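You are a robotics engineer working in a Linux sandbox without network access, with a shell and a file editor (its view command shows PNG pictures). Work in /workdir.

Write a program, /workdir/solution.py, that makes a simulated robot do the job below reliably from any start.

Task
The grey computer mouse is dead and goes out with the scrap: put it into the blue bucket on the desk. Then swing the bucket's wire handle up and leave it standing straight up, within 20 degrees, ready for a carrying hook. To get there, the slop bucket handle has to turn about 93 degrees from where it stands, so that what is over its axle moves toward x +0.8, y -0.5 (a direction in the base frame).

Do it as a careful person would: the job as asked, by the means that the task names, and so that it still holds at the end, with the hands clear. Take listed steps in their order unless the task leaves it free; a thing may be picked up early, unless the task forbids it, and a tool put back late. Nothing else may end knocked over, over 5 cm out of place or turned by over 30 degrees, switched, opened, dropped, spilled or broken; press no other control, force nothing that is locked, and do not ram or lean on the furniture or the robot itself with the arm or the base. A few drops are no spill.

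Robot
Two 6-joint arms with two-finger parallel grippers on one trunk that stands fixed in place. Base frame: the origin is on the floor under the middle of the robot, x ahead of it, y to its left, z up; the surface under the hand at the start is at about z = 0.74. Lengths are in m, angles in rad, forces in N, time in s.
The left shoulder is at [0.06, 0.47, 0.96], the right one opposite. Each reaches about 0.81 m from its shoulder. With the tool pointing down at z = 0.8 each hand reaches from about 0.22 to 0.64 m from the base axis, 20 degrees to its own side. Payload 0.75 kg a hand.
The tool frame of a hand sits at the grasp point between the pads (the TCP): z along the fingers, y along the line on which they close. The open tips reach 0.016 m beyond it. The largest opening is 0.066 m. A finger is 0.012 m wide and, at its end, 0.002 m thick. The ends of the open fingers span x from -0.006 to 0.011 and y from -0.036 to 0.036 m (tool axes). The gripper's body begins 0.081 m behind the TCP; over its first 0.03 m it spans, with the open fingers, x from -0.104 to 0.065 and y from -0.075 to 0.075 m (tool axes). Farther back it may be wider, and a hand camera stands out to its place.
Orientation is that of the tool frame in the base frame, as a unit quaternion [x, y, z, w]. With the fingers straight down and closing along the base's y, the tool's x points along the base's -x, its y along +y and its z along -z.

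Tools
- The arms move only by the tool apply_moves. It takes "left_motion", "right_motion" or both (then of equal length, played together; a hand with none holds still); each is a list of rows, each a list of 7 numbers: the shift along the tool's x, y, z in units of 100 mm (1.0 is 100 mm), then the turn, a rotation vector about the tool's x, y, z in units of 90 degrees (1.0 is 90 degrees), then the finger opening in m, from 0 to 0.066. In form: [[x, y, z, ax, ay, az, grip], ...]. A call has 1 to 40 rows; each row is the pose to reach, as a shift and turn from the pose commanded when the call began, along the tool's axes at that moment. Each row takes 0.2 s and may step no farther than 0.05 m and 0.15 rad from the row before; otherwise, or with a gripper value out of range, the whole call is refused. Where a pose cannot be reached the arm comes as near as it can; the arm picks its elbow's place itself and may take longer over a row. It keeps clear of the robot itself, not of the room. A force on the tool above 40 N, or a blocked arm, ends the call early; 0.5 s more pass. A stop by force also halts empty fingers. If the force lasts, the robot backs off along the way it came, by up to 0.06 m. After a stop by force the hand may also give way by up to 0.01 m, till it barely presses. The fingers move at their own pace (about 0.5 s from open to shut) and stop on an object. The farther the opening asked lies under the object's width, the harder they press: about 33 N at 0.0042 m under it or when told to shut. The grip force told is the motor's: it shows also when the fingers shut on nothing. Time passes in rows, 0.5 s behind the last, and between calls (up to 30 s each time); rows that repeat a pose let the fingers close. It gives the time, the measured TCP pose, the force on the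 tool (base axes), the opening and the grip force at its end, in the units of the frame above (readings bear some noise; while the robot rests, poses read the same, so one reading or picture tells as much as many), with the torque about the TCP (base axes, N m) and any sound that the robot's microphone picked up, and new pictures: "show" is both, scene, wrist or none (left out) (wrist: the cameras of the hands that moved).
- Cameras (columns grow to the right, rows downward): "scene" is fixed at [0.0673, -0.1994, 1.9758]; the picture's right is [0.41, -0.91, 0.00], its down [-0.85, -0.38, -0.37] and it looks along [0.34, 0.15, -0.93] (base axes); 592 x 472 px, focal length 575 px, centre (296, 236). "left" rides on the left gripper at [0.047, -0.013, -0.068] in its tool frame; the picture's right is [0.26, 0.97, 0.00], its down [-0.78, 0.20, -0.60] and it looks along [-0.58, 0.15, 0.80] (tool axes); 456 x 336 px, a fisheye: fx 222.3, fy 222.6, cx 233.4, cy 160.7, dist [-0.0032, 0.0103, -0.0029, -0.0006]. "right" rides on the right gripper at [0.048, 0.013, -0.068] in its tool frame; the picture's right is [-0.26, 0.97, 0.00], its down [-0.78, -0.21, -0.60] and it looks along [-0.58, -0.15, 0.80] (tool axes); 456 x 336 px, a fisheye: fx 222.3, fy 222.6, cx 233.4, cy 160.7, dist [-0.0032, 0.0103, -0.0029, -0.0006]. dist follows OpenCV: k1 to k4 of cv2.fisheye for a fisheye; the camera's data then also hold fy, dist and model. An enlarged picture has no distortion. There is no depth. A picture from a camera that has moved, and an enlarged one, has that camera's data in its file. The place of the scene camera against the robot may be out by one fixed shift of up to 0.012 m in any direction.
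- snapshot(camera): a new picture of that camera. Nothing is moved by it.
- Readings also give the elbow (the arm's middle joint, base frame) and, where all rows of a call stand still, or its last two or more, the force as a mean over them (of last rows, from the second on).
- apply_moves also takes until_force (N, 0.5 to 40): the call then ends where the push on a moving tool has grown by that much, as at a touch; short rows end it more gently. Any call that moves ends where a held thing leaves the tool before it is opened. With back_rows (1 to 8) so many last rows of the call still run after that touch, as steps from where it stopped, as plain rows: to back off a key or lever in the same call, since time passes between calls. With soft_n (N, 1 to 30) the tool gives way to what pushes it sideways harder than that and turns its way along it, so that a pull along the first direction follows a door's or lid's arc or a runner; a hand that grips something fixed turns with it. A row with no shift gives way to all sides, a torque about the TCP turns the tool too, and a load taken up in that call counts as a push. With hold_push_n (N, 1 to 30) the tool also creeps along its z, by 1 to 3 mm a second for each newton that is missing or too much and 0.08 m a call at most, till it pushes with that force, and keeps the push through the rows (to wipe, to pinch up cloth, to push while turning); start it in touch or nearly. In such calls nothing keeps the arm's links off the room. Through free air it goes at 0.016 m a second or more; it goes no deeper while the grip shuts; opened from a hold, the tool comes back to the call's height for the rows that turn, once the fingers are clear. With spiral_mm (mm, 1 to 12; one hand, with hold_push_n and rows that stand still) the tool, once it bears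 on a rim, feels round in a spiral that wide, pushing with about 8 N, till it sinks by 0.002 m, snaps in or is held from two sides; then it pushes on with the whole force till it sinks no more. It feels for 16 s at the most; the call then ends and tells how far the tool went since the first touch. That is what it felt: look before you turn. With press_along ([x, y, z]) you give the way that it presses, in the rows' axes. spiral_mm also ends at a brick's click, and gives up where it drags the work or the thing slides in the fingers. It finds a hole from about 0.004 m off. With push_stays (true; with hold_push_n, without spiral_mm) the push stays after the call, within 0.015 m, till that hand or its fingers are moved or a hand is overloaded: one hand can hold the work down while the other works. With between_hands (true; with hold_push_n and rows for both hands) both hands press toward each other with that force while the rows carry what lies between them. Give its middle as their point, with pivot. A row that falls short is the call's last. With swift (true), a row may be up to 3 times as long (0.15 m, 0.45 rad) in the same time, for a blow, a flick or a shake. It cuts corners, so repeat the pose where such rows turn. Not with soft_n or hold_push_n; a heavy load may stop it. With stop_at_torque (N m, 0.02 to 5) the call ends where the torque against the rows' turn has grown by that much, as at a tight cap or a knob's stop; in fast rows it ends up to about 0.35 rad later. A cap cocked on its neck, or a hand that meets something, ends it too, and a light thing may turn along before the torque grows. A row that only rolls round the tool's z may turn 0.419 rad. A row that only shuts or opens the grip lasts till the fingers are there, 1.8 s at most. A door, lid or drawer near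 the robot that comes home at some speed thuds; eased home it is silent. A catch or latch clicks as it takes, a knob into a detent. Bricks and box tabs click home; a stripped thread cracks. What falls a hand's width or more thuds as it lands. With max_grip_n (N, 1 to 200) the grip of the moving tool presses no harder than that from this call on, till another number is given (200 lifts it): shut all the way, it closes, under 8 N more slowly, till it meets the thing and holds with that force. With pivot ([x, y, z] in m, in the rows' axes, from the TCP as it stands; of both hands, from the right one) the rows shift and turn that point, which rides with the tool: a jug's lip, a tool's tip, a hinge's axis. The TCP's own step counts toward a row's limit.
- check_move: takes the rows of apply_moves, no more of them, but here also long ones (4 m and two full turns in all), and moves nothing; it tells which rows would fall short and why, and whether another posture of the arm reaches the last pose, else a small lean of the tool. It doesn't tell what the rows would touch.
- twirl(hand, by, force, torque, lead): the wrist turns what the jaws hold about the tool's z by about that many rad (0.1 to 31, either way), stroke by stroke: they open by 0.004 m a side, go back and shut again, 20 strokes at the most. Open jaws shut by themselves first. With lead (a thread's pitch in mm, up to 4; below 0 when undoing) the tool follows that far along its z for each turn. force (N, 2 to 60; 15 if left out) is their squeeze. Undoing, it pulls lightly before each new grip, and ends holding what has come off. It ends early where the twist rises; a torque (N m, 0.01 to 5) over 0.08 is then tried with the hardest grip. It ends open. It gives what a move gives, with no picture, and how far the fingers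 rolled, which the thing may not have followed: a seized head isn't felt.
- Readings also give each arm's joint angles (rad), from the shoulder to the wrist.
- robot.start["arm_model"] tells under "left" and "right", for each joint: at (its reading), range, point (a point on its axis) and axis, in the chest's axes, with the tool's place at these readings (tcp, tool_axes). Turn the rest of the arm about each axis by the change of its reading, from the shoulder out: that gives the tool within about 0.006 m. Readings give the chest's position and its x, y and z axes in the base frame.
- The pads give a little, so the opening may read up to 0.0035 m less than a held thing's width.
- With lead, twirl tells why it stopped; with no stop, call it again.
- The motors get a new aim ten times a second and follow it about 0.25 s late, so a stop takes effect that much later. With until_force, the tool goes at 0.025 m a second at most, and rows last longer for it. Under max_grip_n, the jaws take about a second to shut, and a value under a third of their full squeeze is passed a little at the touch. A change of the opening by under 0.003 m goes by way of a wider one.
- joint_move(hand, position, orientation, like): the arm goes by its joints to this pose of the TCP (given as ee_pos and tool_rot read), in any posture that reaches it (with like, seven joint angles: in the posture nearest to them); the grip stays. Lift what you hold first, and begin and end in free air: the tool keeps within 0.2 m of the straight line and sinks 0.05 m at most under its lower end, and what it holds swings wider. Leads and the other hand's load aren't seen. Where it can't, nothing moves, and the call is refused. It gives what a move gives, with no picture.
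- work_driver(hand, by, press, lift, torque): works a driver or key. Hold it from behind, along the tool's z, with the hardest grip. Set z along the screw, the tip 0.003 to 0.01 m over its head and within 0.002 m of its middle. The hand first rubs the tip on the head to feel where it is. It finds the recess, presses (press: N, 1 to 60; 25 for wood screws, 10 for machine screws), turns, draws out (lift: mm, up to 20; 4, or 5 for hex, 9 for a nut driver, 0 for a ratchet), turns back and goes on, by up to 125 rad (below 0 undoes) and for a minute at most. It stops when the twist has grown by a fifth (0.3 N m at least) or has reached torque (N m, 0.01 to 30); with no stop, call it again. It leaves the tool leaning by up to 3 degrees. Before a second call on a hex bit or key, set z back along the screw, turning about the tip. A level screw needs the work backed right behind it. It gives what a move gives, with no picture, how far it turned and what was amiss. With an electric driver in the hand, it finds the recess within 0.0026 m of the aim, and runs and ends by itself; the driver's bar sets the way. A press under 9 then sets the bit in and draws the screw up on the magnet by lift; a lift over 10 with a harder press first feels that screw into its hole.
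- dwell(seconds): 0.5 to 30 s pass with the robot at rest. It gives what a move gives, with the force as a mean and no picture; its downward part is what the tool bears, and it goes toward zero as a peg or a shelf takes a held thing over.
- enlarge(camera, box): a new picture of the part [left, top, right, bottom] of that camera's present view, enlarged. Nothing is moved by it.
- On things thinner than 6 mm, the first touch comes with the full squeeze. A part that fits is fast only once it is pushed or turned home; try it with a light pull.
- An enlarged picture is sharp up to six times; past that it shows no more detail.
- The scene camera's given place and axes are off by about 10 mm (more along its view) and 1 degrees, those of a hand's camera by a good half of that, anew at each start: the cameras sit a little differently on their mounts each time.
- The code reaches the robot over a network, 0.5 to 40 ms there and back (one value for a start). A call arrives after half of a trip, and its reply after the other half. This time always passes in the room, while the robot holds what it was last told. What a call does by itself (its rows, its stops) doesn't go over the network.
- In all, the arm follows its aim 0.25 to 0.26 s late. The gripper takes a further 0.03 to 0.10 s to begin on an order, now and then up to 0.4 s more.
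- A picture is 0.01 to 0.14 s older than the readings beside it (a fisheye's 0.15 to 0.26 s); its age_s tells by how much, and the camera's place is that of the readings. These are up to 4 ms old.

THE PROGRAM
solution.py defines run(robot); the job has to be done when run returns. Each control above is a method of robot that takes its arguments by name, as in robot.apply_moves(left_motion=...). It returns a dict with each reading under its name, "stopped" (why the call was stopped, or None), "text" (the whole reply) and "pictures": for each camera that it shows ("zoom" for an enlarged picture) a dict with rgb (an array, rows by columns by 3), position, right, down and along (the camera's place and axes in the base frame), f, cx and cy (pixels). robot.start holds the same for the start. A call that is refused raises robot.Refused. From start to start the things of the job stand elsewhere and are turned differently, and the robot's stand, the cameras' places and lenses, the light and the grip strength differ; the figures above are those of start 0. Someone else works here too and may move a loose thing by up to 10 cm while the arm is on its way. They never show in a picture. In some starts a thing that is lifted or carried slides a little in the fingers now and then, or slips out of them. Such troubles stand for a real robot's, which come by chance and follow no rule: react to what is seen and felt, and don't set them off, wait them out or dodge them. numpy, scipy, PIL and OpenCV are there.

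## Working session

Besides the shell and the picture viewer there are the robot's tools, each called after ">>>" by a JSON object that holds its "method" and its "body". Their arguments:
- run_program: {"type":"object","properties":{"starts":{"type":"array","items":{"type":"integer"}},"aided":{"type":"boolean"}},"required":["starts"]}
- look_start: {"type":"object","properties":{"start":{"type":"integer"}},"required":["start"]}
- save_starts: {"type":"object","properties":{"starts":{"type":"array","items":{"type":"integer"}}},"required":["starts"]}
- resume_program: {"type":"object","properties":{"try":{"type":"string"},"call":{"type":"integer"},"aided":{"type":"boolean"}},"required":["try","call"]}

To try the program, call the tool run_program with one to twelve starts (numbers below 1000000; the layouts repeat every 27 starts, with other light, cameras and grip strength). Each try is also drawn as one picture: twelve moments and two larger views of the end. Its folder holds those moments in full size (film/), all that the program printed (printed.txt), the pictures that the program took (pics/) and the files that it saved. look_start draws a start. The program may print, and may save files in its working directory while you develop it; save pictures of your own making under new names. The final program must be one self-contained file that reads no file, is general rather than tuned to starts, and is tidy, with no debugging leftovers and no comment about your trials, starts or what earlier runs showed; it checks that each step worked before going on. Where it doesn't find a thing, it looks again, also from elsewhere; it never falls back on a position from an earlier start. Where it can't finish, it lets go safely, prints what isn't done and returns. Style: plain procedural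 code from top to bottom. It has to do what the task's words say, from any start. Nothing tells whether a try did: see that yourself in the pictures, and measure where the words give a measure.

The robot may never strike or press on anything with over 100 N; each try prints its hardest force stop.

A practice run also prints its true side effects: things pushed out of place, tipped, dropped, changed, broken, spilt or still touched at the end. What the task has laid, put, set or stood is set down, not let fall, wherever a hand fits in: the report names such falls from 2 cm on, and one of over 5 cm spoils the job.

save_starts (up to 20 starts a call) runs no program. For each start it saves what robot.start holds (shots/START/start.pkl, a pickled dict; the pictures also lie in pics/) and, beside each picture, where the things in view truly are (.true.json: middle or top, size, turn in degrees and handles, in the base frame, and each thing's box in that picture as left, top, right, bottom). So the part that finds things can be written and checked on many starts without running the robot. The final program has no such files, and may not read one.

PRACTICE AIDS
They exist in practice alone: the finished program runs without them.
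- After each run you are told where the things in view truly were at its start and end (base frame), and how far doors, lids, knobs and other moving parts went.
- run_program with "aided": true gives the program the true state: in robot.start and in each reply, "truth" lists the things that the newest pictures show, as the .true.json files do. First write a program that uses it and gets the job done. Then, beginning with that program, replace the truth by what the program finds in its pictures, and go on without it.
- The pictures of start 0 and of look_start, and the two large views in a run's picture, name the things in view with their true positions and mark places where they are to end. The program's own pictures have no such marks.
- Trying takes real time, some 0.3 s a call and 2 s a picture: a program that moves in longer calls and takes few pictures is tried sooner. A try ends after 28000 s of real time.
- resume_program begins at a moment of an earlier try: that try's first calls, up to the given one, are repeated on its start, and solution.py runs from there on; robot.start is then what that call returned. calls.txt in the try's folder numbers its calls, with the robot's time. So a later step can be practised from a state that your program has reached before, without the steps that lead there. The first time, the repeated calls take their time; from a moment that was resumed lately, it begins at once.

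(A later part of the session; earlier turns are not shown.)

```bash
cd /workdir && cat dev/parts/45_find.py dev/parts/50_job.py
```

```text
# ---------------------------------------------------------------- getting about and searching

NEAR, LEG = 0.11, 0.15    # a gap that a shifted bucket could close, and how far the hand goes there between two looks


def bucket_moved(world):
    """Tells whether the bucket is seen to stand elsewhere than was thought."""
    before = frame(world, "bucket")[0]
    return see_bucket(world, look(world, "scene")) and np.linalg.norm(frame(world, "bucket")[0] - before) > 0.015


def follow(world, hand, path):
    """Take an arm through these postures; near the bucket it goes leg by leg, with a look before each."""
    load = load_of(world, hand)
    while len(path):
        points, radii = arm_balls(hand, np.vstack([joints(world, hand), path]), OPEN, load)
        near = (bucket_distance(world, points[1:]) - radii).min(1) < NEAR
        far = np.linalg.norm(points[1:, -1] - points[0, -1], axis=1) > LEG
        count = max(np.argmax(np.r_[(near & far)[:-3], False, False, False, True]), 1)
        if not drive(world, hand, path[:count], 0.02 if load else 0.03):
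            return False
        path = path[count:]
        if len(path) and bucket_moved(world):
            return False
    return True


def travel(world, hand, goal):
    """Take an arm to a posture through free air."""
    if clearance(world, hand, goal[None], load_of(world, hand))[0] < 0:
        return False
    routes = (route(world, hand, goal, margin) for margin in (0.04, 0.025, 0.012))
    path = next((path for path in routes if path is not None), None)
    return path is not None and follow(world, hand, path)


def park(world, hand):
    """Take an arm out of the way and out of the scene camera's view of the desk."""
    for _ in range(3):
        if np.abs(joints(world, hand) - PARKED[hand]).max() < 0.15 or travel(world, hand, PARKED[hand]):
            return
    raise Unfinished(f"the {hand} arm finds no free way back")


def peer(world, point):
    """A picture of a place from the hand that can look at it best, or None."""
    worth, hand, q = plan_lookout(world, point)
    if worth < 0.01:
        return None
    park(world, other_hand(hand))
    return look(world, hand) if travel(world, hand, q) else None


def find_desk(world):
    states = guessed(world, "desk", grid([0.0], np.arange(-0.3, 0.41, 0.1)))
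    if not any(spot(world, look(world, camera), "desk", states, 0.1, world["cover"]) for camera in CAMERAS):
        raise Unfinished("the desk is not to be seen")


def find_bucket(world):
    """Find the bucket anywhere on the desk."""
    states = guessed(world, "bucket", grid([0.42], np.arange(-0.6, 0.61, 0.1), [world["state"][SLOT["bucket"]][2]]))
    loose = loosened(world["cover"], "bucket", [0.3, 0.3, 0])
    if not any(spot(world, look(world, camera), "bucket", states, 0.15, loose) for camera in CAMERAS):
        raise Unfinished("the bucket is not to be seen")


def find_handle(world, lifts):
    """Find how the bucket is turned and at which of these lifts its handle is."""
    for camera in CAMERAS:
        axle, axes = frame(world, "handle")
        picture = look(world, camera, axle, 0.2) if camera == "scene" else peer(world, axle + 1.1 * WIRE_RADIUS * axes[:, 0])
        if picture is not None and see_bucket(world, picture) and see_turn(world, picture, lifts):
            return
    raise Unfinished("the bucket's handle is not to be seen")


def expect_mouse(world, place):
    assume(world, "mouse", [*(place * [1, 1, 0] + MOUSE_SEAT * UP + PINCH), 0, 0, 0], DOUBT["mouse"])
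    return frame(world, "mouse")[0] + 0.02 * UP


def find_mouse(world):
    """Search the desk for the mouse, part by part; failing that, look with a hand into the bucket and wherever else it may hide."""
    last, bucket = frame(world, "mouse")[0], frame(world, "bucket")[0]
    parts = frame(world, "desk")[0] + grid([0.45], np.arange(-0.5, 0.51, 0.2), [0.0])
    parts = sorted(parts, key=lambda place: np.linalg.norm(place - last))
    for place in parts:
        picture = look(world, "scene", expect_mouse(world, place), 0.22)
        for quality, state, _ in fits(world, picture, "mouse", mouse_states(world, [0.0, -0.12, 0.12]), 0.07, world["cover"], 12)[:1]:
            world["state"][SLOT["mouse"]] = state[SLOT["mouse"]]
            if quality > 0.3 and see_mouse(world, look(world, "scene", frame(world, "mouse")[0], 0.12), 0.0):
                return
    for place in [last, bucket, *(bucket + 0.19 * heading(np.radians([-90, 90]))), *parts]:
        middle = expect_mouse(world, place)
        picture = peer(world, middle) if may_lie(world, world["state"]) else None
        if picture is not None and see_mouse(world, picture, 0.0):
            return
    raise Unfinished("the mouse is not to be seen")


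def survey(world, lifts=LYING):
    """With the arms out of the way, see how the bucket stands."""
    find_bucket(world)
    for hand in HANDS:
        park(world, hand)
    find_handle(world, lifts)


# ---------------------------------------------------------------- the mouse

def lying(world):
    """The mouse's pose, set level."""
    origin, axes = frame(world, "mouse")
    level = turn(2, bearing(axes[:, 0]))
    return origin + (axes - level) @ PINCH, level


def pass_mouse(world, holder, pose, doubt):
    """Note that the mouse, at this pose, now moves with that hand, or with none."""
    world["holder"] = holder
    origin, axes = chain(inverse(frame(world, holder)), pose) if holder else pose
    assume(world, "mouse", [*(origin + axes @ PINCH), *Rotation.from_matrix(axes).as_euler("ZXY")], doubt)


def release(world, hand, seat):
    """Open the fingers over a surface of this height."""
    origin, axes = lying(world)
    fingers(world, hand, OPEN)
    pass_mouse(world, None, (origin * [1, 1, 0] + seat * UP, axes), SHIFTED["mouse"])
    world["mouse seen"] = False


def holding(world, hand):
    """Tells whether the mouse is still between the fingers; if not, they open."""
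    if world[hand]["width"] < 0.025:
        release(world, hand, MOUSE_SEAT)
    return world["holder"] == hand


def pinch_room(world, hand, tilt, side):
    return np.nan_to_num(pinch_worth(world, hand, lying(world), np.array([tilt]), np.array([side]))[0], nan=-1.0)


def pick(world, hand, tilt, side):
    """Come to the mouse in stages, looking at each, and lift it by its buttons. Tells whether it is held."""
    def target(by):
        return backed(chain(lying(world), hold(tilt, side)), by)

    least = min(pinch_room(world, hand, tilt, side), 0.02) - 0.008
    if not travel(world, hand, posture(hand, *target(STAND_OFF))) or bucket_moved(world):
        world["mouse seen"] = False
        return False
    for here, there in ((STAND_OFF, 0.035), (0.035, 0.0), (0.0, 0.0)):
        seen = see_mouse(world, look(world, hand))
        off = np.linalg.norm(target(here)[0] - frame(world, hand)[0])
        if not seen or pinch_room(world, hand, tilt, side) < least or off > 0.012 + here / 2:
            back_off(world, hand, STAND_OFF - here)
            return False
        if (here or off > 0.003) and not glide(world, hand, [target(here), target(there)], 0.012, exact=not there):
            back_off(world, hand, 0.06)
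            return False
    world["picked at"] = frame(world, hand)
    fingers(world, hand, 0.0)
    pass_mouse(world, hand, frame(world, "mouse"), [0.003, 0.004, 0.003, 0.08, 0.08, 0.08])
    position, axes = target(0.01)
    return holding(world, hand) and glide(world, hand, [(position + 0.02 * UP, axes)], 0.012) and holding(world, hand)


def set_down(world, hand, position, axes):
    """Lay the held mouse on the desk, with the tool at this pose, and see where it lies."""
    if not (travel(world, hand, posture(hand, position + 0.035 * UP, axes)) and holding(world, hand)):
        return
    glide(world, hand, [(position - PRESS * UP, axes)], 0.01)
    release(world, hand, MOUSE_SEAT)
    back_off(world, hand, STAND_OFF)
    see_mouse(world, look(world, hand))


def put_back(world):
    """Lay a mouse that is still held where it was taken from."""
    hand = world["holder"]
    for _ in range(3):
        if world["holder"] and holding(world, hand):
            set_down(world, hand, *world["picked at"])
    if world["holder"]:
        raise Unfinished("there is no free way to lay the mouse down")


def shove(world, hand, v):
    """Push the mouse out of a tight spot with the fingertips."""
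    above = shove_path(lying(world), v)[1][0]
    world["mouse seen"] = False
    park(world, other_hand(hand))
    if not travel(world, hand, posture(hand, *above)) or bucket_moved(world):
        return
    see_mouse(world, look(world, hand))
    moved, poses = shove_path(lying(world), v)
    if np.linalg.norm(poses[0][0] - above[0]) < 0.035:
        fingers(world, hand, 0.03)
        if not glide(world, hand, poses, 0.012):
            back_off(world, hand, 0.06)
        fingers(world, hand, OPEN)
        pass_mouse(world, None, moved, SHIFTED["mouse"])
        see_mouse(world, look(world, hand))


def hoist(world, hand):
    """Raise the held mouse, well inside the desk's edge, as far as there is room. Tells whether that went without trouble."""
    gap, path = plan_hoist(world, hand)
    return gap < ROOMY or (follow(world, hand, path[1:]) and not bucket_moved(world))


def over_bucket(world, hand):
    """Carry the held mouse over the rim. Gives the postures that lead from there to the floor, or None."""
    for _ in range(6):
        picture = look(world, hand)
        if not holding(world, hand):
            return None
        see_load(world, picture)
        high = frame(world, hand)[0][2] > BUCKET_TOP
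        if high and not see_bucket(world, picture):
            find_bucket(world)
        entries = (plan_entry(world, hand, bottom) for bottom in (-PRESS, 0.01, 0.025))
        path = next((path for gap, path in entries if gap > -0.015), None)
        if path is None or np.linalg.norm(tool_pose(hand, path[0])[0] - frame(world, hand)[0]) < 0.03:
            return path
        if high or hoist(world, hand):
            travel(world, hand, path[0])
    return None


def climb(world, hand, path, step):
    """Take a hand back up to the beginning of the path by which it went down."""
    above = np.sum(tool_pose(hand, path[1:])[0][:, 2] > frame(world, hand)[0][2] + 0.005)
    drive(world, hand, path[above::-1], step)


def lay_in_bucket(world, hand):
    """Lay the held mouse on the bucket's floor and see that it lies there."""
    path = over_bucket(world, hand)
    if path is None:
        return
    if drive(world, hand, path[:-2], 0.025):
        drive(world, hand, path[-2:], 0.01)
    if holding(world, hand) and frame(world, hand)[0][2] < tool_pose(hand, path[-1])[0][2] + 0.03:
        release(world, hand, BUCKET_FLOOR)
        climb(world, hand, path[-6:], 0.015)
        see_mouse(world, look(world, hand))
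    climb(world, hand, path, 0.025)


def in_bucket(world):
    return np.hypot(*within(world, "bucket", frame(world, "mouse")[0])[:2]) < FOOT_RADIUS - 0.015


def move_mouse(world):
    """Take the mouse one step on: out of a tight spot, into the reach of the arm at the bucket, or into the bucket."""
    hand, tilt, side, place = plan_pick(world)
    room = pinch_room(world, hand, tilt, side)
    push = plan_shove(world) if room < ROOMY else None
    if push:
        return shove(world, *push)
    if room < -0.015:
        raise Unfinished("the mouse lies where no hand can take it")
    park(world, other_hand(hand))
    if pick(world, hand, tilt, side):
        if place:
            set_down(world, hand, *chain(place, hold(tilt, side)))
        else:
            lay_in_bucket(world, hand)
    put_back(world)


def scrap_mouse(world):
    for _ in range(16):
        if not world["mouse seen"]:
            survey(world)
            find_mouse(world)
        if in_bucket(world):
            return
        move_mouse(world)
    raise Unfinished("the mouse would not go into the bucket")


# ---------------------------------------------------------------- the handle

def lift_of(world):
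    """How far the handle is raised from the side on which it lay."""
    lift = world["state"][SLOT["handle"]][0]
    return np.pi - lift if world["handle side"] else lift


def watch_handle(world, hand, degrees=()):
    """Measure bucket and handle with a hand's camera, else from above; the handle lies, or stands at about one of these lifts."""
    lifts = np.r_[LYING[0], np.radians(degrees)]
    for camera, around in ((hand, None), ("scene", frame(world, "handle")[0])):
        picture = look(world, camera, around, 0.2)
        world["cover"] = loosened(world["cover"], "bucket", [0.003, 0.003, 0.02])
        see_bucket(world, picture, close=camera == hand)
        if see_handle(world, picture, np.pi - lifts if world["handle side"] else lifts):
            return True
    return False


def scoop(world, hand, stance, deeper):
    """Slip a fingertip under the lying handle and lift it past the rim. Tells whether the handle came along."""
    def pose(rise, by=0.0):
        return backed(scoop_pose(world, stance, rise, deeper), by)

    if not travel(world, hand, posture(hand, *pose(0.0, STAND_OFF))) or bucket_moved(world) or not watch_handle(world, hand):
        return False
    if np.linalg.norm(pose(0.0, STAND_OFF)[0] - frame(world, hand)[0]) > 0.045:
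        return False
    lifted = (glide(world, hand, [pose(0.0, 0.04), pose(0.0)], 0.012, exact=True) and watch_handle(world, hand, [2])
              and glide(world, hand, [pose(0.0)], exact=True) and glide(world, hand, [pose(0.8), pose(1.0)], 0.008)
              and watch_handle(world, hand, range(2, 35, 5)) and lift_of(world) > np.radians(8))
    if not lifted:
        back_off(world, hand, 0.06)
    return lifted


def sweep(world, hand, low, high):
    """Push the handle most of the way up, in stages. Tells whether it came along and the bucket stayed."""
    stood = frame(world, "bucket")[0]
    poses = [sweep_pose(world, low, high, share) for share in np.linspace(0, 0.8, 8)]
    for stage in (poses[:4], poses[4:]):
        if not (glide(world, hand, stage, 0.012) and watch_handle(world, hand, range(30, 100, 5))):
            return False
        if lift_of(world) < np.radians(15) or np.linalg.norm(frame(world, "bucket")[0] - stood) > 0.03:
            return False
    return True


def true_up(world, hand, stance):
    """Nudge the handle with either finger till it stands upright."""
    for _ in range(6):
        short = np.pi / 2 - lift_of(world)
        if not np.radians(2.5) < abs(short) < np.radians(45):
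            return
        now, then = (pushing_pose(world, lift_of(world) + share * short, stance, float(short < 0)) for share in (0.0, 0.85))
        miss = frame(world, hand)[0] - now[0]
        touching = np.linalg.norm(miss) < 0.02
        if not (glide(world, hand, [(then[0] + touching * miss, then[1])], 0.006) and watch_handle(world, hand, range(60, 121, 5))):
            return


def swing_handle(world, deeper):
    """Take the handle loosely between the open fingers, swing it up and let go of it."""
    world["handle side"] = np.pi * (world["state"][SLOT["handle"]][0] > np.pi / 2)
    worth, hand, low, high = plan_lift(world)
    if worth < -0.1:
        raise Unfinished("the handle lies where no hand can reach it")
    if not scoop(world, hand, low, deeper):
        return
    if sweep(world, hand, low, high):
        true_up(world, hand, high)
    if lift_of(world) > np.radians(75):
        glide(world, hand, [pushing_pose(world, lift_of(world), high, 0.5)], 0.01)
    back_off(world, hand, 0.06)


def raise_handle(world):
    survey(world)
    for deeper in (0.0, 0.002, 0.004, 0.002, 0.006):
        swing_handle(world, deeper)
        survey(world, np.r_[LYING, STANDING])
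        if abs(lift_of(world) - np.pi / 2) < np.radians(14):
            return
    raise Unfinished("the handle would not stay up")


# ---------------------------------------------------------------- the job

def new_world(robot):
    world = {"robot": robot, "state": np.zeros(ENDS[-1]), "cover": np.diag(np.concatenate(list(DOUBT.values())) ** 2),
             "holder": None, "mouse seen": False, "scene camera": camera_pose(robot.start["pictures"]["scene"]),
             **{hand: {"grip": OPEN, "lag": 0.085, "calibrated": False} for hand in HANDS}}
    note(world, robot.start)
    for hand in HANDS:
        rest(world, hand)
        world[hand + " camera"] = chain(inverse(frame(world, hand)), camera_pose(robot.start["pictures"][hand]))
    world["state"][SLOT["handle"]] = LYING[0]
    return world


def give_up(world):
    """Lay down what is held and take the arms away, as far as that can be done."""
    try:
        put_back(world)
        for hand in HANDS:
            park(world, hand)
    except (Unfinished, world["robot"].Refused) as trouble:
        print(f"The arms are not parked ({trouble}).")


def run(robot):
    world = new_world(robot)
    to_do = ["put the mouse into the bucket", "stand the handle up"]
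    try:
        find_desk(world)
        scrap_mouse(world)
        to_do.pop(0)
        raise_handle(world)
    except (Unfinished, robot.Refused) as trouble:
        give_up(world)
        print(f"Not done: {' and '.join(to_do)} ({trouble}).")
        return
    print("The mouse lies in the bucket and the handle stands upright.")
```

```bash
cd /workdir && cat dev/parts/26_clear.py dev/parts/30_motion.py
```

```text
# ---------------------------------------------------------------- keeping clear

def within(world, thing, points):
    """The points' x, y and z in a thing's own frame."""
    origin, axes = frame(world, thing)
    return np.moveaxis((points - origin) @ axes, -1, 0)


def furniture_distance(world, points):
    x, y, z = within(world, "desk", points)
    off = y - MONITOR_CENTRE[1]
    screen = np.maximum(MONITOR_RADIUS - np.hypot(x - MONITOR_CENTRE[0], np.clip(off, -MONITOR_HALF, MONITOR_HALF)), 0.6 - x)
    square = np.maximum(screen, 0) ** 2 + np.maximum(np.abs(off) - MONITOR_HALF, 0) ** 2
    for box in FURNITURE:
        square = np.minimum(square, sum((v - np.clip(v, low, high)) ** 2 for v, (low, high) in zip((x, y, z), box)))
    return np.minimum(np.sqrt(square), np.hypot(np.maximum(points[..., 0] - BEAM_FRONT, 0), np.maximum(z - BEAM_TOP, 0)))


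def desk_distance(world, points):
    return points[..., 2] - DESK_TOP


def desk_under(world, points):
    """How far these points are from leaving the open part of the desk."""
    x, y, _ = within(world, "desk", points)
    return np.min([x - np.interp(np.abs(y), CUT_OUT[:, 1], CUT_OUT[:, 0]), 0.66 - x, 0.62 - np.abs(y)], 0)


def bucket_distance(world, points):
    x, y, z = within(world, "bucket", points)
    r, wall = np.hypot(x, y), np.interp(z, [DESK_TOP, BUCKET_TOP], [FOOT_RADIUS, MOUTH_RADIUS]) - 0.002
    lip = np.hypot(r - (RIM_RADIUS - 0.005), z - (BUCKET_TOP - 0.005)) - 0.005
    return np.minimum(np.hypot(r - wall, np.maximum(z - BUCKET_TOP, 0)) - 0.003, lip)


def handle_distance(world, points):
    out, along, across = within(world, "handle", points)
    wire = np.hypot(np.hypot(np.maximum(out, 0), along) - WIRE_RADIUS, np.hypot(across, np.minimum(out, 0))) - WIRE_THICK
    grip = np.hypot(np.hypot(out - WIRE_RADIUS, across), np.maximum(np.abs(along) - GRIP_HALF + GRIP_THICK, 0))
    return np.minimum(wire, grip - GRIP_THICK)


def ball_distance(points, centres, radii):
    square = np.sum(points ** 2, -1)[..., None] - 2 * points @ centres.T + np.sum(centres ** 2, -1)
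    return (np.sqrt(np.abs(square)) - radii).min(-1)


def mouse_distance(world, points):
    origin, axes = frame(world, "mouse")
    return ball_distance(points, origin + MOUSE_BALLS[:, :3] @ axes.T, MOUSE_BALLS[:, 3])


OBSTACLES = {"furniture": furniture_distance, "desk": desk_distance, "bucket": bucket_distance,
             "handle": handle_distance, "mouse": mouse_distance}


def clearance(world, hand, q, load=None, touch=(), skip=()):
    """The least gap (m) round the arm at the postures q, or -1 where it cannot stand so.

    The fingers and their load may touch what `touch` names; what `skip` names is left out."""
    fit = joint_room(q - joint_error(world, hand)) > 0.06
    gap = np.full(fit.shape, -1.0)
    points, radii = arm_balls(hand, q[fit], OPEN, load)
    other = other_hand(hand)
    centres, sizes = arm_balls(other, PARKED[other] if "other arm" in skip else joints(world, other))
    d = ball_distance(points, centres[::3], sizes[::3] + 0.035)
    for name, distance in OBSTACLES.items():
        if name not in skip and not (name == "mouse" and load):
            some = slice(LINK_ENDS[4] if name in touch else None)
            d[:, some] = np.minimum(d[:, some], distance(world, points[:, some]))
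    inner, outer = slice(0, LINK_ENDS[1], 2), slice(LINK_ENDS[3], None)
    own = (np.linalg.norm(points[:, outer, None] - points[:, None, inner], axis=-1) - radii[inner]).min(-1)
    foot = np.linalg.norm(points[:, outer] - SHOULDER[hand] + 0.06 * UP, axis=-1) - 0.11
    d[:, outer] = np.minimum(d[:, outer], np.minimum(own, foot))
    gap[fit] = (d - radii).min(-1)
    return gap


def between(a, b):
    n = int(np.abs((b - a) * [1, 1, 1, 0.4, 0.5, 0.3]).max() / 0.035) + 2
    return a + np.linspace(0, 1, n)[:, None] * (b - a)


def route(world, hand, goal, margin):
    """Postures from where the arm stands to the goal that keep it clear of everything and its load over the desk, or None."""
    start, load = joints(world, hand), load_of(world, hand)
    rng = np.random.default_rng(0)
    weight = np.array([1, 1, 0.8, 0.3, 0.4, 0.2])

    def gaps(q):
        if load is None:
            return clearance(world, hand, q)[None]
        carried = np.array([tool_pose(hand, q)[0], chain(tool_pose(hand, q), load)[0]])
        return np.array([clearance(world, hand, q, load), *(desk_under(world, carried) - 0.15 * desk_distance(world, carried))])

    ends = np.array([start, goal])
    at_ends = gaps(ends)[:, None]

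    def free(q):
        eased = at_ends - 0.004 + 0.3 * np.sum(((q[:, None] - ends) * weight) ** 2, -1)
        return np.all(gaps(q) >= np.minimum(margin, eased.min(-1)), 0)

    if free(between(start, goal)).all():
        return between(start, goal)[1:]
    trees = [([start], [-1]), ([goal], [-1])]
    low, high = np.maximum(ends.min(0) - 0.8, JOINT_LOW), np.minimum(ends.max(0) + 0.8, JOINT_HIGH)
    for k in range(600):
        target, met = rng.uniform(low, high), False
        for reach, (nodes, parents) in zip((12, None), trees[::1 if k % 2 else -1]):
            nearest = np.argmin(np.linalg.norm((np.array(nodes) - target) * weight, axis=1))
            steps = between(nodes[nearest], target)[1:reach]
            count = np.argmin(np.r_[free(steps), False])
            if count == 0:
                break
            target, met = steps[count - 1], reach is None and count == len(steps)
            nodes.append(target)
            parents.append(nearest)
        if met:
            break
    else:
        return None
    halves = []
    for nodes, parents in trees:
        trail = [len(nodes) - 1]
        while parents[trail[-1]] >= 0:
            trail.append(parents[trail[-1]])
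        halves.append([nodes[i] for i in trail])
    corners = halves[0][::-1] + halves[1][1:]
    path = np.vstack([between(a, b) for a, b in zip(corners, corners[1:])])
    for _ in range(80):
        i, j = np.sort(rng.choice(len(path), 2, replace=False))
        cut = between(path[i], path[j])
        if free(cut).all():
            path = np.vstack([path[:i], cut, path[j + 1:]])
    return path[1:]


# ---------------------------------------------------------------- moving the arms

def note(world, reply):
    """Take in the readings. What was learnt of an arm's play fades as it moves on."""
    for hand in HANDS:
        read = np.delete(reply[hand + "_joint angles"], 2) * JOINT_SIGN[hand]
        keep, play = np.exp(-np.linalg.norm(read - world[hand].get("read", read))), hand + " play"
        world["state"][SLOT[play]] *= keep
        world["cover"][SLOT[play], :] *= keep
        world["cover"][:, SLOT[play]] *= keep
        world["cover"] = loosened(world["cover"], play, np.sqrt(1 - keep ** 2) * np.array(DOUBT[play]))
        world[hand].update(read=read, width=reply[hand + "_grip_width"])


def rest(world, hand):
    """After a stop, an arm is commanded to where it stands."""
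    world[hand].update(aim=tool_pose(hand, world[hand]["read"]), lead=np.zeros(6))


def lever(hand, q):
    """How far the hand's weight stands out from the shoulder; the shoulder's friction grows with it."""
    centre, axes = links(hand, q)[3]
    return np.linalg.norm((centre + 0.06 * axes[:, 0] - SHOULDER[hand])[:2])


def resample(hand, path, step):
    """The path as rows of even pace, with a gentle beginning and end."""
    t = np.linspace(0, len(path) - 1, 20 * len(path) + 200)
    fine = np.column_stack([np.interp(t, np.arange(len(path)), joint) for joint in path.T])
    p, r = tool_pose(hand, fine)
    twist = np.linalg.norm(rotvec(r[1:] @ np.swapaxes(r[:-1], 1, 2)), axis=1)
    cost = np.max([np.linalg.norm(np.diff(p, axis=0), axis=1) / step, twist / min(0.1, 6 * step),
                   np.abs(np.diff(fine, axis=0)).max(1) / 0.12], axis=0)
    run = np.r_[0, np.cumsum(cost)]
    pace = np.r_[0.5, np.ones(max(0, int(np.ceil(run[-1] - 1.3)))), 0.55, 0.25]
    marks = np.cumsum(pace) / pace.sum() * run[-1]
    return np.column_stack([np.interp(marks, run, joint) for joint in fine.T])


def send(world, hand, positions, axes, **options):
    """Play tool poses as rows. Tells whether they ran without a stop."""
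    arm = world[hand]
    for k in range(0, len(positions), 40):
        (p0, r0), p, r = arm["aim"], positions[k:k + 40], axes[k:k + 40]
        rows = np.column_stack([(p - p0) @ r0 * 10, rotvec(r0.T @ r) / (np.pi / 2), np.full(len(p), arm["grip"])])
        reply = world["robot"].apply_moves(**{hand + "_motion": rows.tolist()}, **options)
        note(world, reply)
        arm["aim"] = p[-1], r[-1]
        if reply["stopped"]:
            rest(world, hand)
            return False
    return True


def drive(world, hand, path, step=0.03):
    """Follow postures; the command leads each joint by what friction holds it back."""
    arm = world[hand]
    goals = resample(hand, np.vstack([arm["read"], path - joint_error(world, hand)]), step)
    commands, turned_at, wanted = [], arm["read"].copy(), arm["lead"].copy()
    for goal in np.vstack([goals, goals[-1]]):
        moving = np.abs(goal - turned_at) > 0.003
        full = FRICTION * np.sign(goal - turned_at)
        if full[1] < 0:
            full[1] = -arm["lag"] * lever(hand, goal)
        wanted[moving], turned_at[moving] = full[moving], goal[moving]
        arm["lead"] = arm["lead"] + np.clip(wanted - arm["lead"], -0.018, 0.018)
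        commands.append(np.clip(goal + arm["lead"], JOINT_LOW, JOINT_HIGH))
    if not send(world, hand, *tool_pose(hand, np.array(commands))):
        return False
    arm["lead"] = commands[-1] - arm["read"]
    if np.abs(arm["lead"]).max() > 0.12:
        return repose(world, hand, goals[-1])
    learn(arm, hand, goals[-1], rising=wanted[1] < 0)
    return True


def learn(arm, hand, goal, rising):
    """Put a part of the miss down to the rising shoulder's friction, and a part of the rest to where the command stands."""
    miss = np.clip(arm["read"] - goal, -0.02, 0.02)
    if rising and lever(hand, goal) > 0.25:
        arm["lag"] = np.clip(arm["lag"] + 0.6 * miss[1] / lever(hand, goal), 0.03, 0.15)
        miss[1] = 0.0
    (p0, r0), (p1, r1) = tool_pose(hand, goal), tool_pose(hand, goal + 0.35 * miss)
    arm["aim"] = arm["aim"][0] + p1 - p0, r1 @ r0.T @ arm["aim"][1]


def repose(world, hand, q):
    """Go to a posture by the joints, when the wrist has ended up turned another way than planned."""
    robot, (p, r) = world["robot"], tool_pose(hand, q)
    try:
        reply = robot.joint_move(hand=hand, position=p.tolist(), orientation=Rotation.from_matrix(r).as_quat().tolist(),
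                                 like=np.insert(q * JOINT_SIGN[hand], 2, 0.0).tolist())
    except robot.Refused:
        rest(world, hand)
        return False
    note(world, reply)
    world[hand].update(aim=(p, r), lead=np.clip(q - world[hand]["read"], -0.06, 0.06))
    if reply["stopped"]:
        rest(world, hand)
    return not reply["stopped"]


def glide(world, hand, poses, step=0.015, exact=False):
    """Move the tool in straight lines through these poses; with `exact`, correct until it is at the last."""
    for _ in range(3 if exact else 1):
        path = joints(world, hand)[None]
        for pose in poses:
            path = np.vstack([path, straight(hand, path[-1], *pose)])
            if joint_room(path[1:] - joint_error(world, hand)).min() < 0 or np.abs(np.diff(path, axis=0)).max() > 1.0:
                return False
        if not drive(world, hand, path[1:], step):
            return False
        poses = poses[-1:]
        if np.linalg.norm(frame(world, hand)[0] - poses[0][0]) < 0.0025:
            break
    return True


def fingers(world, hand, opening):
    """Open or shut the fingers with the arm at rest."""
    world[hand]["grip"] = opening
    p, r = world[hand]["aim"]
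    return send(world, hand, np.tile(p, (4, 1)), np.tile(r, (4, 1, 1)))


def back_off(world, hand, by):
    """Draw the fingers straight back, or as far as the arm can."""
    return any(glide(world, hand, [backed(frame(world, hand), share * by)]) for share in (1.0, 0.5))
```

```bash
cd /workdir && cat dev/parts/28_plan.py
```

```text
# ---------------------------------------------------------------- planning

PARKED = {"left": np.array([0.5, -0.7, 1.9, 0.0, 1.7, 0.0]), "right": np.array([0.0, -0.75, 2.25, 0.0, 1.45, 0.0])}
STAND_OFF = 0.08                  # from where a hand takes its first close look
ROOMY = 0.004                     # the least worth at which a plan is not cramped
PRESS = 0.005                     # how far below a surface a load is aimed, so that it surely rests on it
MOUSE_SEAT = DESK_TOP + 0.0015    # between the bare desk and the top of the mouse pad


def optimum(worth, centre, spread, first=1500, rounds=5, count=200):
    """The best worth and values that a narrowing random search finds within centre +- spread."""
    rng = np.random.default_rng(1)
    best, width = np.zeros((1, len(centre))), 1.0
    for n in [first] + [count] * rounds:
        trials = best[rng.integers(len(best), size=n)] + width * rng.uniform(-1, 1, (n, len(centre)))
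        trials = np.vstack([best, np.clip(trials, -1, 1)])
        worths = np.nan_to_num(worth(centre + trials * spread), nan=-9.0)
        best, width = trials[np.argsort(-worths)[:8]], min(0.55 * width, 0.4)
    return worths.max(), centre + best[0] * spread


def ease(q):
    """A cost (m of clearance) for postures near a joint's limit, or so stretched that friction reads as a great force."""
    return 0.06 * np.minimum(joint_room(q) - 0.3, 0) - 0.4 * np.minimum(q[..., 2] - 0.9, 0) ** 2


def hold(tilt, side):
    """The tool's pose in the mouse's frame for a pinch of its buttons; a tilt above 0 leans the hand beyond the nose."""
    axes = turn(1, tilt) @ tool_axes(-UP, np.multiply.outer(np.where(side > 0, 1, -1), [0.0, 1.0, 0.0]))
    rearward = np.multiply.outer(np.minimum(tilt, 0), [0.018, 0.0, -0.005])
    return PINCH + rearward - PAD * axes[..., 2], axes


def backed(pose, by):
    return pose[0] - by * pose[1][..., 2], pose[1]


def pinch_worth(world, hand, mouse, tilt, side):
    """How freely a hand comes to this hold on a mouse that lies so."""
    origin, axes = hold(tilt, side)
    body = origin[:, None] + LINK_BALLS[4][:, :3] @ np.swapaxes(axes, 1, 2)
    over = (ball_distance(body, MOUSE_BALLS[:, :3], MOUSE_BALLS[:, 3]) - LINK_BALLS[4][:, 3]).min(1)
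    q = np.array([posture(hand, *backed(chain(mouse, (origin, axes)), by)) for by in (0.0, STAND_OFF)])
    gap = np.minimum(clearance(world, hand, q, touch=["desk"], skip=["mouse", "other arm"]), over)
    return (np.minimum(gap, 0.035) + ease(q)).min(0) - 0.004 * np.abs(q[1] - q[0]).max(-1) - 0.008 * (side > 0)


def bucket_postures(world, hand, load, v, height):
    """Postures that hold the mouse at a height over the bucket's floor; v is its shift, yaw, roll and pitch."""
    centre = frame(world, "bucket")[0]
    axes = turn(2, bearing(SHOULDER[hand] - centre) + v[..., 2]) @ turn(0, v[..., 3]) @ turn(1, v[..., 4])
    lowest = (axes[..., 2, :] @ MOUSE_SKIN.T).min(-1)
    origin = centre + np.stack([v[..., 0], v[..., 1], BUCKET_FLOOR + height - lowest], -1)
    return posture(hand, *chain((origin, axes), inverse(load)))


def floor_pose(world, hand, load, height, inertia, **effort):
    """How well, and how, a held mouse can be brought so low in the bucket: clear of the wall and as flat as may be."""
    def worth(v):
        q = bucket_postures(world, hand, load, v, height)
        gap = clearance(world, hand, q, load, touch=["desk"], skip=["other arm"])
        rolled = q[:, 5] - joints(world, hand)[5]
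        return np.minimum(gap, 0.02) + 0.3 * ease(q) - 0.008 * v[:, 4] ** 2 - 0.03 * v[:, 3] ** 2 - inertia * rolled ** 2

    return optimum(worth, np.array([0, 0, 0, 0, -0.3]), np.array([0.05, 0.05, np.pi, 0.25, 1.0]), **effort)


def ascent(world, hand, v, bottom, inland):
    """The least gap on the way, and the postures that take the held mouse from its pose v at a height to above the rim.

    `inland` tells how much it matters to keep it level and far from the desk's edge."""
    load = load_of(world, hand)
    path = [bucket_postures(world, hand, load, v, bottom)]
    for height in np.linspace(bottom, BUCKET_TOP - BUCKET_FLOOR + 0.04, 16)[1:]:
        def worth(trials):
            q = bucket_postures(world, hand, load, trials, height)
            gap = clearance(world, hand, np.array([q, (q + path[-1]) / 2]), load, touch=["desk"]).min(0)
            safe = np.minimum(desk_under(world, tool_pose(hand, q)[0]), 0.13) - 0.2 * np.sum(trials[:, 3:] ** 2, -1) + 2 * ease(q)
            return np.minimum(gap, 0.035 - 0.03 * inland) + inland * safe + 0.3 * ease(q) - 0.03 * np.sum((q - path[-1]) ** 2, -1)

        v = optimum(worth, v, np.array([0.015, 0.015, 0.1, 0.08, 0.15]), first=100, rounds=2, count=60)[1]
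        path.append(bucket_postures(world, hand, load, v, height))
    return clearance(world, hand, np.array(path), load, touch=["desk"]).min(), np.array(path)


def plan_hoist(world, hand):
    """The ascent of the held mouse from where it is."""
    (origin, axes), centre = frame(world, "mouse"), frame(world, "bucket")[0]
    angles = Rotation.from_matrix(axes).as_euler("ZXY") - [bearing(SHOULDER[hand] - centre), 0, 0]
    return ascent(world, hand, np.r_[(origin - centre)[:2], angles], origin[2] + (MOUSE_SKIN @ axes[2]).min() - BUCKET_FLOOR, 0.35)


def plan_entry(world, hand, bottom):
    """The least gap on the way, and the postures that take the mouse, held as it is, from above the rim down to a height."""
    v = floor_pose(world, hand, load_of(world, hand), bottom, 0.001, first=6000, rounds=7)[1]
    gap, path = ascent(world, hand, v, bottom, 0.0)
    return gap, path[::-1]


def place_worth(world, pose):
    """How safely the mouse lies at these poses: off the desk's edge, the bucket and the furniture."""
    balls = pose[0][:, None] + MOUSE_BALLS[:, :3] @ np.swapaxes(pose[1], 1, 2)
    gaps = [0.35 * desk_under(world, balls), bucket_distance(world, balls) - 0.02, furniture_distance(world, balls) - 0.02]
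    return np.minimum(np.min(gaps, (0, 2)), 0.035)


def plan_pick(world):
    """Hand, tilt and side for the next pick, and where to set the mouse down; no place if it can go into the bucket.

    Only the nearer arm reaches the bucket's floor, and best with the mouse's nose toward it."""
    mouse, tilts = frame(world, "mouse"), np.radians([-45, -25, 0, 25, 45])
    near = min(HANDS, key=lambda hand: np.linalg.norm(frame(world, "bucket")[0] - SHOULDER[hand]))
    into = {side: [floor_pose(world, near, inverse(hold(tilt, side)), -PRESS, 0.0, rounds=4, count=100)[0] for tilt in tilts]
            for side in (-1, 1)}

    def last_worth(pose, tilt, side):
        entry = np.where(side > 0, np.interp(tilt, tilts, into[1]) - 0.002, np.interp(tilt, tilts, into[-1]))
        worths = np.array([pinch_worth(world, near, pose, tilt, side) - 0.004 * tilt ** 2, 0.015 + np.maximum(entry, -0.06)])
        return 0.8 * worths.min(0) + 0.2 * worths.mean(0)

    def place(v):
        return v[..., 2:4] @ np.eye(2, 3) + MOUSE_SEAT * UP, turn(2, v[..., 4] * np.sign(SHOULDER[near][1]))

    direct, v = optimum(lambda v: last_worth(mouse, v[:, 0], v[:, 1]), np.zeros(2), np.array([0.85, 1]), first=200, rounds=1)
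    plans = [(direct + 0.01, near, *v, None)]
    for hand in HANDS if direct < ROOMY else ():
        def worth(v, blend=0.3):
            first = pinch_worth(world, hand, mouse, v[:, 0], v[:, 1]) - 0.004 * v[:, 0] ** 2
            pose = place(np.where(first[:, None] > -ROOMY, v, np.nan))
            worths = np.array([first, pinch_worth(world, hand, pose, v[:, 0], v[:, 1]), place_worth(world, pose),
                               last_worth(pose, v[:, 5], -1)])
            return (1 - blend) * worths.min(0) + blend * worths.mean(0)

        v = optimum(worth, np.array([-0.08, 0, 0.38, 0.0, 2.2, 0.45]), np.array([0.93, 1, 0.14, 0.3, 0.8, 0.4]), first=8000, rounds=7)[1]
        plans.append((np.nan_to_num(worth(v[None], 0.0)[0], nan=-9.0), hand, v[0], v[1], place(v)))
    return max(plans, key=lambda plan: plan[0])[1:]


def shove_path(mouse, v):
    """Where a shove leaves the mouse, and the tool's poses for it.

    v tells at which bearing round the mouse the fingertips push, how far, and the hand's leans (along, across) and side."""
    touch = heading(v[..., 0]) * [0.05, 0.028, 0]
    way = -unit(heading(v[..., 0]) * [0.028, 0.05, 0])
    length, lean, across = v[..., 1:2], v[..., 2:3], np.cross(UP, way)
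    axes = tool_axes(-UP - np.tan(lean) * way - np.tan(v[..., 3:4]) * across, np.where(v[..., 4:5] > 0, 1, -1) * across)
    pushing = touch - 0.015 * np.maximum(lean, 0) * way + 0.018 * UP - 0.015 * axes[..., 2]
    beside = pushing - 0.012 * way
    above = beside + 0.02 * UP - 0.06 * axes[..., 2]
    angle = length[..., 0] * np.cross(touch, way)[..., 2] / 0.035 ** 2    # pushed off its middle, the mouse turns
    half, whole = (chain(mouse, ((turn(2, t * angle / 2) @ (t * length * way)[..., None])[..., 0], turn(2, t * angle))) for t in (0.5, 1))
    steps = (mouse, above), (mouse, beside), (half, pushing), (whole, pushing), (whole, beside), (whole, above)
    return whole, [chain(pose, (point, axes)) for pose, point in steps]


def plan_shove(world):
    """By which hand and how the mouse is best pushed to where it is easier to take; None if no push helps."""
    mouse = frame(world, "mouse")

    def handy(hand, pose, tilt):
        covered = np.maximum(within(world, "desk", pose[0] + pose[1] @ PINCH)[0] - RISER_FRONT + 0.08, 0)
        return np.fmax(pinch_worth(world, hand, pose, tilt, -1), -0.02) + place_worth(world, pose) - covered

    plans = []
    for hand in HANDS:
        def worth(v):
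            moved, poses = shove_path(mouse, v)
            q = np.array([posture(hand, *pose) for pose in poses])
            q[:, (joint_room(q).min(0) < 0.1) | (np.abs(np.diff(q, axis=0)).max((0, 2)) > 1)] = np.nan
            gap = clearance(world, hand, q, touch=["desk"], skip=["mouse", "other arm"]).min(0)
            cost = 0.1 * v[:, 1] + 0.005 * (v[:, 2] + v[:, 3] ** 2) + np.maximum(0.02 - gap, 0)
            return np.where(gap > 0.005, handy(hand, moved, v[:, 5]) - cost, gap - 2)

        best, v = optimum(worth, np.array([0, 0.065, 0, 0, 0, 0]), np.array([np.pi, 0.04, 0.8, 1.0, 1, 0.85]), first=6000)
        plans.append((best, hand, v))
    best, hand, v = max(plans, key=lambda plan: plan[0])
    now = handy(hand, (mouse[0][None], mouse[1][None]), np.linspace(-0.85, 0.85, 9)).max()
    return (hand, v) if best > now - 0.012 else None


def lifting_axes(world, lift, v):
    """At a lift from the side where the handle lies: the wire's axes (outward, along, onward) and the tool's.

    The stance v tells where on the wire's arc the fingers are (0 at the grip), and the hand's tilt about
    the wire, its swing along the wire and its twist."""
    wire = turn(2, world["state"][SLOT["bucket"]][2] + world["handle side"]) @ turn(1, -lift) @ turn(2, v[..., 0])
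    return wire, wire @ turn(1, -v[..., 1]) @ turn(2, v[..., 2]) @ turn(0, v[..., 3]) @ tool_axes([-1.0, 0.0, 0.0], UP)


def girth(v):
    """The handle's half thickness where the fingers meet it."""
    return np.interp(np.abs(v[..., :1]), [0.24, 0.34], [GRIP_THICK, WIRE_THICK])


def scoop_pose(world, v, rise, deeper=0.0):
    """The tool's pose as its lower fingertip goes from under the lying handle (rise 0) up past the rim (1)."""
    wire, axes = lifting_axes(world, 0.0, v)
    nearer = np.sum(axes @ (FINGER_TIP[0] - FINGER_TIP[2]) * wire[..., 0], -1, keepdims=True) < 0
    corner = np.where(nearer, FINGER_TIP[0], FINGER_TIP[2]) - np.sign(np.cos(v[..., 3:4])) * [0, OPEN / 2, 0]
    height = 0.032 * rise - (0.007 + (girth(v) + 0.012) / np.cos(v[..., 1:2])) * (1 - rise)
    radius = RIM_RADIUS + girth(v) - np.interp(height, [0.019, 0.032], [0.004, 0.009]) - deeper
    tip = frame(world, "handle")[0] + radius * wire[..., 0] + height * UP
    return chain((tip, axes), (-corner, np.eye(3)))


def pushing_pose(world, lift, v, across=0.0):
    """The tool's pose with the handle at this lift lying on the lower finger (across 0), the upper one (1) or between.

    The handle does not slide up a steeply tilted pad, so there it stays near the fingertip."""
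    wire, axes = lifting_axes(world, lift, v)
    slack = OPEN - 2 * girth(v)[..., 0] - 0.024 * np.abs(np.sin(v[..., 3]))
    depth = np.interp(v[..., 1], [0.0, 0.4], [0.022, 0.011]) / np.cos(v[..., 2]) ** 0.7
    seat = np.stack([0.0025 + 0 * slack, np.sign(np.cos(v[..., 3])) * slack * (across - 0.5), 0.015 - depth], -1)
    return chain((frame(world, "handle")[0] + WIRE_RADIUS * wire[..., 0], axes), (-seat, np.eye(3)))


def sweep_pose(world, low, high, share):
    """The tool's pose from where the handle has cleared the rim (share 0) to upright (1), between two stances."""
    first = np.arcsin((0.32 + 0.1 * low[..., 1]) / np.maximum(np.cos(low[..., 0]), 0.55))
    low = low - np.multiply.outer(np.clip(low[..., 1], 0, first), [0, 1, 0, 0])
    return pushing_pose(world, first + share * (np.pi / 2 - first), low + share * (high - low))


def plan_lift(world):
    """How well the handle can be swung up, by which hand, and that hand's low and high stances."""
    def stances(v):
        return v[..., :4], v[..., [0, 4, 5, 6]]

    plans = []
    for hand, twist, (arc, spread) in product(HANDS, (0, np.pi), ((0.0, 0.22), (0.78, 0.33), (-0.78, 0.33))):
        def worth(v):
            under, sweep = scoop_pose(world, v, 0.0), [sweep_pose(world, *stances(v), share) for share in np.linspace(0, 1, 6)]
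            q = np.array([posture(hand, *pose) for pose in (backed(under, STAND_OFF), under, *sweep, backed(sweep[-1], 0.06))])
            q[:, joint_room(q).min(0) < 0.06] = np.nan
            gap = clearance(world, hand, q, touch=["bucket"], skip=["handle", "mouse"])
            awkward = (v - [0, 0.5, 0, twist, -0.2, 0, twist]) ** 2 @ [0.02, 0.02, 0.006, 0.06, 0.004, 0.004, 0.02]
            thin = 1.5 * (GRIP_THICK - girth(v)[:, 0])
            return (np.minimum(gap, 0.03) + 0.6 * ease(q)).min(0) - awkward - thin - 0.004 * np.sum(np.diff(q, axis=0) ** 2, (0, 2))

        best, v = optimum(worth, np.array([arc, 0.35, 0, twist, -0.45, 0, twist]), np.array([spread, 0.55, 1.05, 0.3, 0.55, 1.1, 0.5]),
                          first=3000, rounds=7, count=150)
        plans.append((best, hand, *stances(v)))
    return max(plans, key=lambda plan: plan[0])


def plan_lookout(world, point):
    """How well a hand's camera can be brought to look at a point: the worth, the hand and its posture."""
    plans = []
    for hand in HANDS:
        def stand(v):
            axes = turn(0, v[..., 0]) @ turn(1, v[..., 1]) @ tool_axes(-UP, heading(v[..., 2]))
            return point - v[..., 3:] * (axes @ [-0.35, 0, 0.94]), axes

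        def worth(v):
            q, eye = posture(hand, *stand(v)), chain(stand(v), world[hand + " camera"])[0]
            ray = point + np.linspace(0.1, 1, 12)[:, None, None] * (eye - point)
            view = np.minimum(bucket_distance(world, ray), furniture_distance(world, ray)).min(0)
            return np.minimum(clearance(world, hand, q), 0.05) + ease(q) + 0.5 * np.minimum(view, 0.07) - 0.02 * v[:, 3]

        best, v = optimum(worth, np.array([0, 0, 0, 0.25]), np.array([0.7, 0.7, np.pi, 0.1]))
        plans.append((best, hand, posture(hand, *stand(v))))
    return max(plans, key=lambda plan: plan[0])
```

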